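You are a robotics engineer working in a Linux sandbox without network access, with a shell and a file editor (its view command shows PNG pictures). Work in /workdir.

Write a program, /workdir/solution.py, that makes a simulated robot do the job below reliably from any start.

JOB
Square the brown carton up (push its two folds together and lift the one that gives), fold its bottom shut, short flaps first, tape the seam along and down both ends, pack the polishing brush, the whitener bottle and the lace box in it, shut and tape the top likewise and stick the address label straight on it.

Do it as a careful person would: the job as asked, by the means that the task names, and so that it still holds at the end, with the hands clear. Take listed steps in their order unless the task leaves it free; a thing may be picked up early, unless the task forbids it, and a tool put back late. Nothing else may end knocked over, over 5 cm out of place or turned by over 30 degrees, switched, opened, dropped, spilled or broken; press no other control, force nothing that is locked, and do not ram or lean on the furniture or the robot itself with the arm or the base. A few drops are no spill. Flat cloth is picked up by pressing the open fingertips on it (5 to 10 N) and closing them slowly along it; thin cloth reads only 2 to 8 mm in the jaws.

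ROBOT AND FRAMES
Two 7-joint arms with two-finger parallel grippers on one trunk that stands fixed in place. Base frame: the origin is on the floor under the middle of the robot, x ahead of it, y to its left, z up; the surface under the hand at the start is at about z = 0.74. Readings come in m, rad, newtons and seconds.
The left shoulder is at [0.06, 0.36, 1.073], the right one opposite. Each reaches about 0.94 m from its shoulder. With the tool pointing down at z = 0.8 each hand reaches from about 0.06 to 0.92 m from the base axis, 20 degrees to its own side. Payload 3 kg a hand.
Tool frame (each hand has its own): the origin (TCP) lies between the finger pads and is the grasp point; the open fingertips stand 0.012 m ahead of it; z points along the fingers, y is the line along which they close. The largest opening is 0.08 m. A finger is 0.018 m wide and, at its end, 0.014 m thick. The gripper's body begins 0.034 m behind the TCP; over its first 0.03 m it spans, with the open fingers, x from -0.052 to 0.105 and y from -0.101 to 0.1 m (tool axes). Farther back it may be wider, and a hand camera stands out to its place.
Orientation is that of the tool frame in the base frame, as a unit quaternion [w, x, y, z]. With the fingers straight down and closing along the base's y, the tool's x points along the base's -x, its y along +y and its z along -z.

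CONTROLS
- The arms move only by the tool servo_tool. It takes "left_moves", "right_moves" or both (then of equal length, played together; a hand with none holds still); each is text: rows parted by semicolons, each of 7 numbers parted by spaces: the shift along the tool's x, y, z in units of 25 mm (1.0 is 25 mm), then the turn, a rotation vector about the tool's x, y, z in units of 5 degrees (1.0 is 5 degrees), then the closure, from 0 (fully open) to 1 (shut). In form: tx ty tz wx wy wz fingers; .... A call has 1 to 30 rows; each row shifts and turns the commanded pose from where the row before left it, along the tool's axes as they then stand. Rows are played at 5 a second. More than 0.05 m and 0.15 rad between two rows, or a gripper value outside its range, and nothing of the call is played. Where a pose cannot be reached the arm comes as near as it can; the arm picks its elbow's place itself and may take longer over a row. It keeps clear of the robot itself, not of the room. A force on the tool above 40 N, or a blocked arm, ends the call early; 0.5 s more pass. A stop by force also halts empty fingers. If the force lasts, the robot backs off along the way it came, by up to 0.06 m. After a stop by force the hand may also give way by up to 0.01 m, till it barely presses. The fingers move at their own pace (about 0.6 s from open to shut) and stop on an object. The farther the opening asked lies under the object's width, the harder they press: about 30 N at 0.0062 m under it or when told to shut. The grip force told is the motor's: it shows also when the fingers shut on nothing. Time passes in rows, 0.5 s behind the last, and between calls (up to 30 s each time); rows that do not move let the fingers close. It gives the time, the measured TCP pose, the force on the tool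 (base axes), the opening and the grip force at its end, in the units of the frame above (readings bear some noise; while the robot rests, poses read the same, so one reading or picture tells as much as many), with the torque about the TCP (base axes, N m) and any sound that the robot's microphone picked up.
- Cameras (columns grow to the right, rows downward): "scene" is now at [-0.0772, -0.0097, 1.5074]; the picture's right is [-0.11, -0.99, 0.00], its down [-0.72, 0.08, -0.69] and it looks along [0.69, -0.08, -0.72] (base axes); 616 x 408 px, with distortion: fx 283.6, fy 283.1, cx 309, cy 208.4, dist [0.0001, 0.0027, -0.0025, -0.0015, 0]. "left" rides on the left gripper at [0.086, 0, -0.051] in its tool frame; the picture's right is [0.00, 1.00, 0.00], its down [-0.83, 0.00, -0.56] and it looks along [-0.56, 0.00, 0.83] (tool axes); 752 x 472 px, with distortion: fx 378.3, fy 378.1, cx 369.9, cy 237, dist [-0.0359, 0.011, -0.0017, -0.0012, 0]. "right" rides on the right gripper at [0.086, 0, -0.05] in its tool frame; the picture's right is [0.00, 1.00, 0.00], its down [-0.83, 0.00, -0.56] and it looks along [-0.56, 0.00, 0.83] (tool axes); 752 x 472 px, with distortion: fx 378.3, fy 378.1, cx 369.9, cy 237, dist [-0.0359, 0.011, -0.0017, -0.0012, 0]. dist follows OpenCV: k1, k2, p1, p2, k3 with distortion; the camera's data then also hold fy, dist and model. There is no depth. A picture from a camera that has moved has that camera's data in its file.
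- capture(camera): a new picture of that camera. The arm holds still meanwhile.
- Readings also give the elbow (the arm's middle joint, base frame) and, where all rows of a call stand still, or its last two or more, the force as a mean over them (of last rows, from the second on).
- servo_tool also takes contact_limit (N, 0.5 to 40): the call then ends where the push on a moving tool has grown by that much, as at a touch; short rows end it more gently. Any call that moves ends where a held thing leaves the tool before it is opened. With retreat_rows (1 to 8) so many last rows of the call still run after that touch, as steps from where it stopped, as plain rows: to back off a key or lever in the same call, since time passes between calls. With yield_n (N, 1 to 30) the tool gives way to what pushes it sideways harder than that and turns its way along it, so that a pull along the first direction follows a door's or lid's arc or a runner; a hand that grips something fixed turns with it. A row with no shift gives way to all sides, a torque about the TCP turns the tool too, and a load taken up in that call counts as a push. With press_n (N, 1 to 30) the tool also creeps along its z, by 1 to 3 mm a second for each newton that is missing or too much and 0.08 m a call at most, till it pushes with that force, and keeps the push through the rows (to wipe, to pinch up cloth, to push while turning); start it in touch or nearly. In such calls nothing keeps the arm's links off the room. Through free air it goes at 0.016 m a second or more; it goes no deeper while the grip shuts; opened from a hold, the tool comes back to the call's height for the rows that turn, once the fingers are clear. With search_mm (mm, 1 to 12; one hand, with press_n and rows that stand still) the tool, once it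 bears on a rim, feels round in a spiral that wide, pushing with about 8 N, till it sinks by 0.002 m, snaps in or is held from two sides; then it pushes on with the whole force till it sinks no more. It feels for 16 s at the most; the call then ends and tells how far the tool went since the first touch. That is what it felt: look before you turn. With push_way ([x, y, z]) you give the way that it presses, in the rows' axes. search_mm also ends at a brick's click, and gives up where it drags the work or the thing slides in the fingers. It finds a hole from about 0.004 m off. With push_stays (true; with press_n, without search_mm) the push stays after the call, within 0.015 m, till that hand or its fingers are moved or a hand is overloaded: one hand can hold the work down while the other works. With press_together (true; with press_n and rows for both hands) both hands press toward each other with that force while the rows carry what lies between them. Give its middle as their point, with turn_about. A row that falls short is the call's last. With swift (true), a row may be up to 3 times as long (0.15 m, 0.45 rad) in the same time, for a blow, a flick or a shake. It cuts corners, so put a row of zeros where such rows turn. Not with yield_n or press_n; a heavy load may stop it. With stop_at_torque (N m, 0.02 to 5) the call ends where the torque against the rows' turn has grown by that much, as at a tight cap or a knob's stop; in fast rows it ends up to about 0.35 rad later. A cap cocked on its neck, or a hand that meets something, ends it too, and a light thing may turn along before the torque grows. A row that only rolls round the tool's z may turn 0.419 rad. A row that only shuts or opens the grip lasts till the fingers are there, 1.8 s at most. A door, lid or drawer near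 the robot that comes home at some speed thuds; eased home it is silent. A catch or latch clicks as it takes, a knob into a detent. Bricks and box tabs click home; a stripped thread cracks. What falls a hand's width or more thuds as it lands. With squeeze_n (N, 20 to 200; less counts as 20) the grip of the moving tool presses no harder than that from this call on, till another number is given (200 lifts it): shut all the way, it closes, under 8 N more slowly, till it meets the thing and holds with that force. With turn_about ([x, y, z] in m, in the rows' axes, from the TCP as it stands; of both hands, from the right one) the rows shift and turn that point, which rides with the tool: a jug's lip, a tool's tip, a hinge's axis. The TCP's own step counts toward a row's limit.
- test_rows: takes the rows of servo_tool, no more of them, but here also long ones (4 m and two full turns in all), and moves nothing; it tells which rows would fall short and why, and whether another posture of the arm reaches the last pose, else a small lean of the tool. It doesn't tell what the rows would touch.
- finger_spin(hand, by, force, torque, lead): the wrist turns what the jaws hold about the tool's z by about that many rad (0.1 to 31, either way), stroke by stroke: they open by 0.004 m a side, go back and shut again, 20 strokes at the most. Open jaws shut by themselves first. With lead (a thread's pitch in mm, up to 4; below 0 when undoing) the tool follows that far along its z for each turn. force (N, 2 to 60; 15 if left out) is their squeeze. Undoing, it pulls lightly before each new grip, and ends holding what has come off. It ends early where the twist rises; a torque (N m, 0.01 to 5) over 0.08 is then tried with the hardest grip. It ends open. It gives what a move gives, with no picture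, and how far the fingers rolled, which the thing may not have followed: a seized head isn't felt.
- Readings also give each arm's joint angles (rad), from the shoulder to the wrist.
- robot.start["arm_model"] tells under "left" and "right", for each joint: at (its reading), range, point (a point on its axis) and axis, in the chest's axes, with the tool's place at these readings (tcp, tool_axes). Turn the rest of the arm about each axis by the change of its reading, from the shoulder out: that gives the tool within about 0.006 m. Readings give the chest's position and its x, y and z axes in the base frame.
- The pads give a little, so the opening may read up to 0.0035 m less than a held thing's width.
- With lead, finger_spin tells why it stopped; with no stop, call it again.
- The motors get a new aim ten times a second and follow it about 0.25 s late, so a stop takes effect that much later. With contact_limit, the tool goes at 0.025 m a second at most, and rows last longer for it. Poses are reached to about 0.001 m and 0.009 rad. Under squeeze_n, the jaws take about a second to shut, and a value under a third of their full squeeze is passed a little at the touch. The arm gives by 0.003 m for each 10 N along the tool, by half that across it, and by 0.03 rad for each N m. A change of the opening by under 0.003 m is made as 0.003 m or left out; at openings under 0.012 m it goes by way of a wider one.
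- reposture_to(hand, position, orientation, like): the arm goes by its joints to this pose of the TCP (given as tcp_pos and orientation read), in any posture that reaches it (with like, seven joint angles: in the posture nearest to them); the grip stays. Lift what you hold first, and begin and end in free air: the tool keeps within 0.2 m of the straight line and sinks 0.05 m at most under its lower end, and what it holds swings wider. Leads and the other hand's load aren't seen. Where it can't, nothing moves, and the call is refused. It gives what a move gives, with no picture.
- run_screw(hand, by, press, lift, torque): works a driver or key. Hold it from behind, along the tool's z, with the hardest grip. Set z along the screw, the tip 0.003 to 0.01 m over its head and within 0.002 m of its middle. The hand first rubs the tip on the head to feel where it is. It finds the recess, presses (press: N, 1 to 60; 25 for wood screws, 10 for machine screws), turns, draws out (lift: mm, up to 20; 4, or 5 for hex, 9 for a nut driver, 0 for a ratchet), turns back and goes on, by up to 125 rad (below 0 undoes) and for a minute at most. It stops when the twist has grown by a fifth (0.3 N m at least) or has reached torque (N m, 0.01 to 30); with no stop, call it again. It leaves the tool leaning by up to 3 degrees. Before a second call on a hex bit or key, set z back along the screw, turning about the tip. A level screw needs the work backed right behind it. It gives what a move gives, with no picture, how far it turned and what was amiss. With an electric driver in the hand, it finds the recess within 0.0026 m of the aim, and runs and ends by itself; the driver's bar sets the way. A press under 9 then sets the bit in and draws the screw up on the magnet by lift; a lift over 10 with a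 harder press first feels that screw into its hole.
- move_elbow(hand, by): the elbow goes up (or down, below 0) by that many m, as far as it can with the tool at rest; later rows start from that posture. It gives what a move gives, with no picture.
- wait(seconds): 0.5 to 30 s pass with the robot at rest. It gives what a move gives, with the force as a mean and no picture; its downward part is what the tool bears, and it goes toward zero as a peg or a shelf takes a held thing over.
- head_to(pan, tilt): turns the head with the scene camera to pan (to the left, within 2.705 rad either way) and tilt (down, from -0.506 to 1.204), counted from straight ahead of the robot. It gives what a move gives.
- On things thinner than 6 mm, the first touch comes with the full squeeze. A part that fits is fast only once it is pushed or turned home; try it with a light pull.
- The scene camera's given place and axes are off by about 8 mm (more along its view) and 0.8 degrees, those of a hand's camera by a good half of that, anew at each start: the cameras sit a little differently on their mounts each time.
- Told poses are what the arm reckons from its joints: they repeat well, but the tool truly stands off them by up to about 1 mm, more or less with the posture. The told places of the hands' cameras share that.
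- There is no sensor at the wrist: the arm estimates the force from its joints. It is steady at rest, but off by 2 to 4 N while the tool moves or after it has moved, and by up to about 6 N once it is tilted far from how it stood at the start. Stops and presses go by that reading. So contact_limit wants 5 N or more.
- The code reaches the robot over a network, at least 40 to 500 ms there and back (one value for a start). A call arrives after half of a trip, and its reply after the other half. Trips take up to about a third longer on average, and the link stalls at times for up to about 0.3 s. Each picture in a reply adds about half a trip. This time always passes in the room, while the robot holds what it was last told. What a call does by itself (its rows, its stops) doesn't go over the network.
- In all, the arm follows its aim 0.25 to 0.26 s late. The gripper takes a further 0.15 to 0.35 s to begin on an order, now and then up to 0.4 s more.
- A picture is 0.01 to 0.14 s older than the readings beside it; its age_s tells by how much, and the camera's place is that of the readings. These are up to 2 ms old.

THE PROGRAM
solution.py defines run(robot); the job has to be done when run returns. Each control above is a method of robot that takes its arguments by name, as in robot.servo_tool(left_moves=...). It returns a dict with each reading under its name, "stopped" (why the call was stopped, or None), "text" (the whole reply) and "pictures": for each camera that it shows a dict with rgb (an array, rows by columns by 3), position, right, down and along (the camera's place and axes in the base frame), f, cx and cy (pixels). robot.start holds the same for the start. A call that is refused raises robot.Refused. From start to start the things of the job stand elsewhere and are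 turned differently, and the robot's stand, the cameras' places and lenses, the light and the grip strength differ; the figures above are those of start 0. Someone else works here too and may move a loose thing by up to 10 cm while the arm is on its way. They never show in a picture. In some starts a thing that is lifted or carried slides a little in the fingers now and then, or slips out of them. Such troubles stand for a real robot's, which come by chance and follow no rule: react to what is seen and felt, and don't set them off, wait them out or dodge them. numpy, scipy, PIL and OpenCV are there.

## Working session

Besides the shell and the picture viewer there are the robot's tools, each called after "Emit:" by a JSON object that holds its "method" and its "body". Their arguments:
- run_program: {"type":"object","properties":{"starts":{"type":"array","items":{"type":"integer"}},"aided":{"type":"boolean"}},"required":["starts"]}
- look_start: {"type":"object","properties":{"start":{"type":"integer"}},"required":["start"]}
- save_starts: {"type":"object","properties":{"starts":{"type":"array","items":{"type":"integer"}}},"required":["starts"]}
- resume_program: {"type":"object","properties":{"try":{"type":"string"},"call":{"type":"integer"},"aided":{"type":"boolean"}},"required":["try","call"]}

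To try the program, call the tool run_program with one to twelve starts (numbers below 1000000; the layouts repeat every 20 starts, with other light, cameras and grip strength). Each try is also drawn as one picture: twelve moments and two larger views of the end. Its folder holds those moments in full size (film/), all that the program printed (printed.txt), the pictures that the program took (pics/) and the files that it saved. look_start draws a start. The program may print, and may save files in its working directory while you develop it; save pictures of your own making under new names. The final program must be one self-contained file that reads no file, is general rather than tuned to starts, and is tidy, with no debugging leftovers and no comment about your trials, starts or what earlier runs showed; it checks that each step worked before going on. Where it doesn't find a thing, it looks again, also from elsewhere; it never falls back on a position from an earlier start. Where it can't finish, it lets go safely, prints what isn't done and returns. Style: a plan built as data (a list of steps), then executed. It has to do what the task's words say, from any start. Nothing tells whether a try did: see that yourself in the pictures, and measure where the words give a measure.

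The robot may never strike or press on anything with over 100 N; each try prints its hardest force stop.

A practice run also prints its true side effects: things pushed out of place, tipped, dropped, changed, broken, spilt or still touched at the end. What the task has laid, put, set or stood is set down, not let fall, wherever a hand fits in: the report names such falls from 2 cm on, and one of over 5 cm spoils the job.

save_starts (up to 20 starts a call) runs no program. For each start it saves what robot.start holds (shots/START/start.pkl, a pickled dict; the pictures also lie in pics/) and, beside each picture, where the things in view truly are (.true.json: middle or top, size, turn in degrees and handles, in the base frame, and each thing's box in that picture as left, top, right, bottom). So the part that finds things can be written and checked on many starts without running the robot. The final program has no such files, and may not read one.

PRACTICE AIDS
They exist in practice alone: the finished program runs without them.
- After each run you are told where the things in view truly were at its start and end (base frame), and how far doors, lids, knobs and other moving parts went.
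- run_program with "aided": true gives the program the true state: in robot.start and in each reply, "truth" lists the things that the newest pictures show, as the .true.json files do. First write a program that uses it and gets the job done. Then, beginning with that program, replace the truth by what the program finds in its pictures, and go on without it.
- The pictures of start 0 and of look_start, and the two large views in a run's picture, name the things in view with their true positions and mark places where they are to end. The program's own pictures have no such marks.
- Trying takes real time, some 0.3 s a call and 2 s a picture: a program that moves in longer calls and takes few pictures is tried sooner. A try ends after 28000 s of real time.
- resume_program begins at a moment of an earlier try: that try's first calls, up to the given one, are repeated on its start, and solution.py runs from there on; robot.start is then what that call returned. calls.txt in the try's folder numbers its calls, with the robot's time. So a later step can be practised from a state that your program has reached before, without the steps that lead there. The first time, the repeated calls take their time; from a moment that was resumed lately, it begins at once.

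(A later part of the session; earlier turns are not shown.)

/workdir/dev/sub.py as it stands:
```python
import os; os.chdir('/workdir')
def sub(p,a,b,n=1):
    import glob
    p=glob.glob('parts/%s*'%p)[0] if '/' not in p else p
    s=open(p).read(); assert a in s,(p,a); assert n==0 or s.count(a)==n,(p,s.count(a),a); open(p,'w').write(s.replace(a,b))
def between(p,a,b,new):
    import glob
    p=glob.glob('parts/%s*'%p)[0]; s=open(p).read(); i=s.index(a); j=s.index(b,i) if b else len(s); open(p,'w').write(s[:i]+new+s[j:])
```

```bash
cd /workdir && cat make.sh && ./make.sh && wc solution.py && awk 'length>130' solution.py | wc -l && awk '{ if (length>m) m=length } END {print m}' solution.py && python3 -m pyflakes solution.py 2>&1 | head; cat parts/10_geometry.py; sed -n 1,94p parts/46_carton.py
```

```text
#!/bin/sh
# usage: make.sh extra...   concatenates parts and extras into solution.py
cd /workdir && cat parts/[0-8]*.py "$@" > solution.py && python3 -m py_compile solution.py
  2622  16101 129689 solution.py
2
137
python3.13: No module named pyflakes
import heapq
import itertools
import math
from collections import namedtuple
from functools import partial

import cv2
import numpy as np
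from scipy.optimize import least_squares
from scipy.spatial.transform import Rotation

HANDS = ("left", "right")
OTHER = {"left": "right", "right": "left"}
TABLE = 0.74
TIP = 0.012
OPEN = 0.08
STIFFNESS = 2500
GENTLE, FIRM = 20, 200
X, Y, Z = np.eye(3)
CAMERA = np.array([0.086, 0, -0.05])

Pose = namedtuple("Pose", "p R gap")
Block = namedtuple("Block", "centre axes half")


class Trouble(Exception):
    """A step did not work out."""


# ---------------------------------------------------------------- geometry

def vec(*values):
    return np.array(values, float)


def unit(v):
    return np.asarray(v, float) / np.linalg.norm(v)


def sin(degrees):
    return math.sin(math.radians(degrees))


def cos(degrees):
    return math.cos(math.radians(degrees))


def heading(degrees):
    return vec(cos(degrees), sin(degrees), 0)


def bearing(v):
    return math.degrees(math.atan2(v[1], v[0]))


def wrap(degrees, period=360):
    return (degrees + period / 2) % period - period / 2


def cross(a, b):
    return vec(a[1] * b[2] - a[2] * b[1], a[2] * b[0] - a[0] * b[2], a[0] * b[1] - a[1] * b[0])


def turn(axis, degrees):
    """The matrix of a turn about a unit axis."""
    K = np.array([[0, -axis[2], axis[1]], [axis[2], 0, -axis[0]], [-axis[1], axis[0], 0]])
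    return np.eye(3) + sin(degrees) * K + (1 - cos(degrees)) * K @ K


def tool_axes(fingers, camera):
    """The tool's axes with the fingers along one direction and the camera towards another."""
    z = unit(fingers)
    x = unit(camera - z * (camera @ z))
    return np.column_stack([x, cross(z, x), z])


def leaning(towards, degrees):
    """The fingers' direction when the wrist leans from upright towards a level direction."""
    return -Z * cos(degrees) - towards * sin(degrees)


def placed(point, R, own, gap):
    """The pose that brings a point of the tool (own, in its axes) to a point of the room."""
    return Pose(point - R @ own, R, gap)


def shifted(pose, by, gap=None):
    return Pose(pose.p + by, pose.R, pose.gap if gap is None else gap)


def alike(a, b):
    return math.dist(a.p, b.p) < 0.01 and np.trace(a.R.T @ b.R) > 2.99


def upright_block(xy, yaw, length, width, low, high):
    return Block(vec(xy[0], xy[1], (low + high) / 2), turn(Z, yaw), vec(length, width, high - low) / 2)


def lowered(block, by):
    return block._replace(centre=block.centre - by * Z)


def points_of(block):
    return block.centre + (np.array(list(itertools.product(np.linspace(-1, 1, 5), repeat=3))) * block.half) @ block.axes.T


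def clearance(centres, radii, blocks):
    """The least distance from balls (... x m x 3) to any of the blocks."""
    least = np.full(centres.shape[:-2], 1.0)
    for block in blocks:
        out = np.abs((centres - block.centre) @ block.axes) - block.half
        inside = np.minimum(np.maximum(np.maximum(out[..., 0], out[..., 1]), out[..., 2]), 0)
        np.maximum(out, 0, out=out)
        least = np.minimum(least, (np.sqrt(np.einsum("...i,...i", out, out)) + inside - radii).min(-1))
    return least


def between(a, ra, b, rb):
    """The least distance between two sets of balls."""
    square = (a * a).sum(-1)[..., :, None] + (b * b).sum(-1)[..., None, :] - 2 * a @ b.swapaxes(-1, -2)
    return (np.sqrt(np.maximum(square, 0)) - ra[:, None] - rb).min((-1, -2))


# ---------------------------------------------------------------- the carton

LENGTH, WIDTH, HEIGHT = 0.24, 0.17, 0.101
CARD, FLAP, TAPE = 0.0035, 0.085, 0.048
LYING, BOTTOM_UP, UPRIGHT = "lying", "bottom up", "upright"
SHUT, FOLDED = (90, 90, 90, 90), 27
TAPED = 0.26
RIM = {BOTTOM_UP: 0.9255, UPRIGHT: 0.8415}


def face_shares(firsts, seconds):
    """Weights that turn a panel's four corners into a grid of points on it."""
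    return np.array([((1 - a) * (1 - b), a * (1 - b), a * b, (1 - a) * b) for a in firsts for b in seconds])


class Carton(namedtuple("Carton", "stance x y yaw shear flaps", defaults=(90, (0, 0, 0, 0)))):
    """The carton's middle, the heading of its length, the angle between its walls and those of its upper flaps.

    Walls and flaps are counted from the front one, which lies on the side away from `across`.
    """

    @property
    def along(self):
        return heading(self.yaw)

    @property
    def across(self):
        return heading(self.yaw + 90)

    @property
    def middle(self):
        return vec(self.x, self.y, 0)

    @property
    def shut(self):
        return min(self.flaps[::2]) > 78

    @property
    def taped(self):
        return self.stance == UPRIGHT or self.shut

    def at(self, along, across, up):
        """A point measured from the middle of the standing carton's rim."""
        return self.middle + along * self.along + across * self.across + (RIM[self.stance] + up) * Z

    def frame(self):
        """The middle of the tube and its axes, the last of which runs through it."""
        if self.stance == LYING:
            return (self.middle + (TABLE + CARD + WIDTH * sin(self.shear) / 2) * Z,
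                    np.column_stack([self.along, Z, -self.across]))
        return self.at(0, 0, -HEIGHT / 2), np.column_stack([self.along, self.across, Z])

    def panels(self):
        """The outer faces of the walls, the upper flaps and, while they are open, the lower flaps."""
        if self.shut:
            return self.shut_panels()
        long, short = LENGTH * X, WIDTH * heading(self.shear)
        corners = np.array([0 * X, long, long + short, short]) - (long + short) / 2
        walls, upper, lower = [], [], []
        for k, angle in enumerate(self.flaps):
            a, b = corners[k], corners[(k + 1) % 4]
            run = unit(b - a)
            out, half = cross(run, Z), (HEIGHT / 2 - CARD * (k % 2)) * Z
            walls.append(np.array([a - half, b - half, b + half, a + half]) + CARD * out)
            for flaps, way, fold in ((upper, 1, angle), (lower, -1, 0)):
                hinge = np.array([a + 0.002 * run, b - 0.002 * run]) + way * half
                hinge += CARD * (out * cos(fold) + way * Z * sin(fold))
                flaps.append(np.vstack([hinge, hinge[::-1] + FLAP * (way * Z * cos(fold) - out * sin(fold))]))
        middle, axes = self.frame()
        return np.array(walls + upper + lower * (self.stance != UPRIGHT)) @ axes.T + middle

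    def shut_panels(self):
        """The four sides, the two bare parts of the top, and the tape between them."""
        def corner(end, across, z):
            return self.middle + end * (LENGTH / 2 + CARD) * self.along + across * heading(self.yaw + self.shear) + z * Z

        top, side = RIM[self.stance] + CARD, WIDTH / 2 + CARD
        ring = [(-1, -side), (1, -side), (1, side), (-1, side)]
        sides = [[corner(*a, TABLE), corner(*b, TABLE), corner(*b, top), corner(*a, top)] for a, b in zip(ring, ring[1:] + ring)]
        strips = [[corner(-1, a, top), corner(1, a, top), corner(1, b, top), corner(-1, b, top)]
                  for a, b in ((-side, -TAPE / 2), (side, TAPE / 2), (-TAPE / 2, TAPE / 2))]
        return np.array(sides + strips)

    def ring(self, wider, up):
        """The corners of a level rectangle that is a little wider than the standing carton."""
        return np.array([self.at(x * (LENGTH / 2 + wider), y * (WIDTH / 2 + wider), up)
                         for x, y in ((1, 1), (1, -1), (-1, -1), (-1, 1))])

    def block(self):
        middle, axes = self.frame()
        own = ((self.panels() - middle) @ axes).reshape(-1, 3)
        return Block(middle + axes @ (own.min(0) + own.max(0)) / 2, axes, np.ptp(own, axis=0) / 2)
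```

```bash
cd /workdir && cat parts/72_square.py
```

```text
def best_of(candidates, rate, patience=250):
    """The best of the first candidates: the more have been rated, the less is enough. `rate` is told the merit to beat."""
    best = (0, None)
    for tried, candidate in enumerate(itertools.islice(candidates, 3 * patience)):
        best = max(best, (rate(candidate, best[0]), candidate), key=lambda rated: rated[0])
        if best[0] > np.interp(tried, (0, patience), (0.9, 0.25)):
            break
    return best


def slides(bench):
    """Free paths along which the flat carton can be slid, the shortest first."""
    carton, blocks = bench.carton, bench.blocks()
    outline = carton._replace(x=0, y=0, yaw=0).points()
    needed = min(0.012, carton.room(blocks) - 0.001)
    queue, met = [(0, (0, 0, 0), [])], {(0, 0, 0)}
    while queue:
        far, cell, path = heapq.heappop(queue)
        here = carton.with_numbers(carton.numbers() + np.pad(vec(0.015, 0.015, 5) * cell, (0, 5)))
        room = clearance(posed(outline, here[1:4]), 0.0, blocks)
        if room < needed or here.x < min(bench.edge + 0.07, carton.x) or far > 0.35:
            continue
        if room > 0.012:
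            yield path + [here]
        for step in itertools.product((-1, 0, 1), repeat=3):
            beyond = tuple(np.add(cell, step))
            if beyond not in met:
                met.add(beyond)
                heapq.heappush(queue, (far + 0.015 * np.linalg.norm(step), beyond, path + [here]))


def opened(flat):
    x, y, _ = flat.middle - 0.003 * flat.along
    return flat._replace(x=x, y=y, shear=25)


def reach_merit(bench, carton, each):
    """How well both hands reach the short flaps of the standing carton."""
    return bench.choose(for_both(pinching_ways, [carton, carton]), [carton.body()], each=each)[0]


def standing_plan(bench, carton, each, to_beat=0):
    """The merit, the choice and the goal for standing the lying carton up where both hands can reach it."""
    def standing(along, across):
        return Carton(BOTTOM_UP, *(carton.middle + along * carton.along + across * carton.across)[:2], carton.yaw, 28)

    hooks = [way._replace(poses=way.poses[:9]) for way in standing_ways(carton, standing(0, 0))]
    best, hook = (0, None, None), bench.choose_either(hooks, each=each)[0]
    for along, across in sorted(itertools.product(np.arange(-0.1, 0.11, 0.05), repeat=2), key=np.linalg.norm):
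        if hook <= to_beat or best[0] > min(0.8, 0.8 * hook):
            break
        goal, midway = standing(along, across), standing(along / 2, across / 2 + 0.04)
        if goal.room(bench.blocks()) > 0.02 and midway.room(bench.blocks()) > 0.01 and goal.overhang(bench.edge) < -0.01:
            reach = 1.2 * reach_merit(bench, standing(along, across + 0.02)._replace(shear=22), 2 * each)
            if reach > max(best[0], to_beat):
                merit, choices = bench.choose_either(standing_ways(carton, goal), each=each)
                best = max(best, (min(merit, reach), choices, goal), key=lambda plan: plan[0])
    return best


def opening_merit(bench, flat, to_beat=0):
    if min(flat.x - 0.1, flat.x - flat.along[0] * (LENGTH + WIDTH) / 2) < bench.edge:
        return 0
    merit = bench.choose(for_both(opening_ways, flat), each=6)[0]
    return min(merit, standing_plan(bench, opened(flat), 3, to_beat)[0]) if merit > to_beat else 0


def dragging_plan(bench, path, each):
    """One hand can shift the flat carton, but it takes two to turn it."""
    rated = bench.choose(for_both(dragging_ways, path), each=each)
    if rated[0] < 0.3 and abs(path[-1].yaw - path[0].yaw) < 6:
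        return bench.choose_either(dragging_ways(path), each=each)
    return rated


def slide_clear(bench):
    """Slides the flat carton to where the hands can open it and stand it up, moving goods aside where they hem it in."""
    hands = bench.hands

    def rate(path, to_beat):
        merit = opening_merit(bench, path[-1], to_beat)
        return min(merit, 2 * dragging_plan(bench, path, 3)[0]) if merit > to_beat else 0

    for attempt in range(7):
        carton = bench.carton
        if carton.stance != LYING or (standing_plan(bench, carton, 6)[0] > 0.1 if carton.shear > 15 else
                                      opening_merit(bench, carton) > 0.45):
            return
        merit, path = best_of(slides(bench), rate, 1000)
        if merit < 0.45 and attempt < 4 and give_way(bench):
            continue
        if not path:
            break
        if len(path) == 1:
            return
        tracks = bench.begin(dragging_plan(bench, path, 12))
        bench.expect(path[-1], *path[1:-1:3], path[-1]._replace(shear=min(carton.shear, 8)))
        hands.alight({h: poses[1] for h, poses in tracks.items()})
        hands.play(tracks, 2, -1, step=0.012, swing=0.05, hold=1)
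        hands.play(tracks, -1)
        bench.locate()
    raise Trouble("there is no room to open the carton")


def open_carton(bench):
    hands, flat = bench.hands, bench.carton
    if flat.shear > 15:
        return
    tracks = bench.begin(bench.choose(for_both(opening_ways, flat), each=THOROUGH))
    bench.expect(opened(flat), *(opened(flat)._replace(shear=shear) for shear in (10, 15, 20, 30, 36)))
    hands.alight({h: poses[1] for h, poses in tracks.items()})
    hands.play(tracks, 2, 3, step=0.004, hold=1)
    hands.play(tracks, 3, 7, step=0.005)
    hands.play(tracks, 7, 14, step=0.012, hold=8)
    hands.play(tracks, 14, -1, step=0.012)
    hands.play(tracks, -1)
    if bench.locate().shear < 15:
        raise Trouble("the carton did not open")


def stand_up(bench):
    hands, lying = bench.hands, bench.carton
    if lying.stance != LYING:
        return
    *rated, goal = standing_plan(bench, lying, THOROUGH // 3)
    tracks = bench.begin(rated)
    bench.expect(goal, *(goal._replace(shear=shear) for shear in (18, 24, 36, 42, 50)))
    hands.play(tracks, 1, 4, step=0.02)
    hands.play(tracks, 4, 13, step=0.012, hold=3)
    check_pinch(hands, tracks)
    hands.play(tracks, 13, -3, step=0.015, hold=3)
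    hands.play(tracks, -3, -2, step=0.004, hold=1)
    hands.play(tracks, -2, -1, hold=3)
    hands.play(tracks, -1)
    if bench.locate().stance == LYING:
        raise Trouble("the carton did not stand up")


def check_pinch(hands, tracks):
    for hand in tracks:
        if hands.aim[hand].gap == 0 and not 0.0012 < hands.gap(hand) < 0.007:
            raise Trouble(f"the {hand} hand missed the flap")


def carry(bench, rated, goal, hold_at=None):
    """Takes hold of the standing carton and draws it along the chosen ways."""
    hands = bench.hands
    tracks = bench.begin(rated)
    bench.expect(goal, *(glide(bench.carton, goal, 4)[:-1] if goal.taped else
                         (goal._replace(shear=goal.shear + more) for more in (-24, -16, -8, 8, 16))))
    if hands.play(tracks, 1, 2, step=0.005, contact_limit=20):
        raise Trouble("a hand came down on the carton")
    hands.play(tracks, 2, 3, step=0.005, hold=4)
    check_pinch(hands, tracks)
    if hold_at:
        hands.play(tracks, 3, 3 + hold_at, step=0.015, swing=0.1, hold=5)
    hands.play(tracks, 3 + (hold_at or 0), -2, step=0.015, swing=0.1, hold=2)
    hands.play(tracks, -2, -1, hold=3)
    hands.play(tracks, -1)
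    return bench.locate()


def places_near(bench, carton, reach, yaws):
    """Free places for the standing carton, the nearest first."""
    steps = np.arange(-reach, reach + 0.001, 0.025)
    places = [carton._replace(x=carton.x + x, y=carton.y + y, yaw=carton.yaw + yaw) for x in steps for y in steps for yaw in yaws]
    places.sort(key=lambda c: math.dist(c[1:3], carton[1:3]) + 0.001 * abs(c.yaw - carton.yaw))
    return (c for c in places if c.overhang(bench.edge) < -0.012 and c.room(bench.blocks()) > 0.02)


def draw_nearer(bench):
    """Where only one hand reaches the carton, that one draws it to where both do. Tells whether it did."""
    carton = bench.carton

    def plan(place, each):
        path = [carton, *glide(carton, place, 3)]
        if min(c.room(bench.blocks()) for c in path[1:]) < 0.012:
            return 0, None
        return bench.choose_either(pinching_ways(path, "left"), bulk=[carton.body()], each=each)

    def rate(place, to_beat):
        merit = reach_merit(bench, place, 6)
        return min(merit, plan(place, 6)[0]) if merit > to_beat else 0

    place = reach_merit(bench, carton, THOROUGH) < 0.6 and best_of(places_near(bench, carton, 0.15, (0,)), rate)[1]
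    return place and carry(bench, plan(place, THOROUGH), place)


def true_up(bench):
    """Shears the standing carton past the square by as much as it springs back."""
    spring = 45
    for _ in range(6):
        carton = bench.carton
        if abs(carton.shear - 90) < 2.5:
            return
        peak, brink = 90 + math.copysign(spring, 90 - carton.shear), max(0.0, carton.overhang(bench.edge)) + 0.01

        def plan(square, each):
            sheared = square._replace(shear=peak)
            path = [carton, *glide(carton, square, 5), *glide(square, sheared, 4), *glide(sheared, square, 4)]
            if min(c.room(bench.blocks()) for c in path[2:]) < 0.012 or max(c.overhang(bench.edge) for c in path) > brink:
                return 0, None
            return bench.choose(for_both(pinching_ways, path), bulk=[carton.body()], each=each)

        places = places_near(bench, carton._replace(shear=90), 0.1, (0, -15, 15, -30, 30))
        place = best_of(places, lambda place, to_beat: plan(place, 6)[0], 100)[1]
        if place:
            carry(bench, plan(place, THOROUGH), place, hold_at=9)
        elif not draw_nearer(bench) and not give_way(bench):
            raise Trouble("there is no room to square the carton")
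    raise Trouble("the carton does not stay square")
```

```bash
cd /workdir && grep -n -E '^.{131,}$' parts/*.py
```

```text
parts/50_ways.py:114:             for x, lean, camera, width in ((0.002, 42, -1, 0.028), (0.002, 18, 1, 0.028), (-0.034, 0, 1, 0.04), (-0.034, 0, -1, 0.04))],
parts/50_ways.py:382:    for way, yaw, (lean, camera) in itertools.product((1, -1), range(-90, 91, 45), ((15, 0), (35, 0), (45, 180), (35, 90), (35, -90))):
```

```bash
cd /workdir && python3 - <<'EOF'
exec(open('dev/sub.py').read())
sub('50','''for x, lean, camera, width in ((0.002, 42, -1, 0.028), (0.002, 18, 1, 0.028), (-0.034, 0, 1, 0.04), (-0.034, 0, -1, 0.04))],''','''for x, lean, camera, width in ((0.002, 42, -1, 0.028), (0.002, 18, 1, 0.028),
                                            (-0.034, 0, 1, 0.04), (-0.034, 0, -1, 0.04))],''')
sub('50','''    for way, yaw, (lean, camera) in itertools.product((1, -1), range(-90, 91, 45), ((15, 0), (35, 0), (45, 180), (35, 90), (35, -90))):''','''    leans = ((15, 0), (35, 0), (45, 180), (35, 90), (35, -90))
    for way, yaw, (lean, camera) in itertools.product((1, -1), range(-90, 91, 45), leans):''')
EOF
./make.sh && grep -n -E "truth|open\(|pickle|import os" solution.py | head -3; mkdir -p builds && cp solution.py builds/u1.py
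```

```text
(no output)
```

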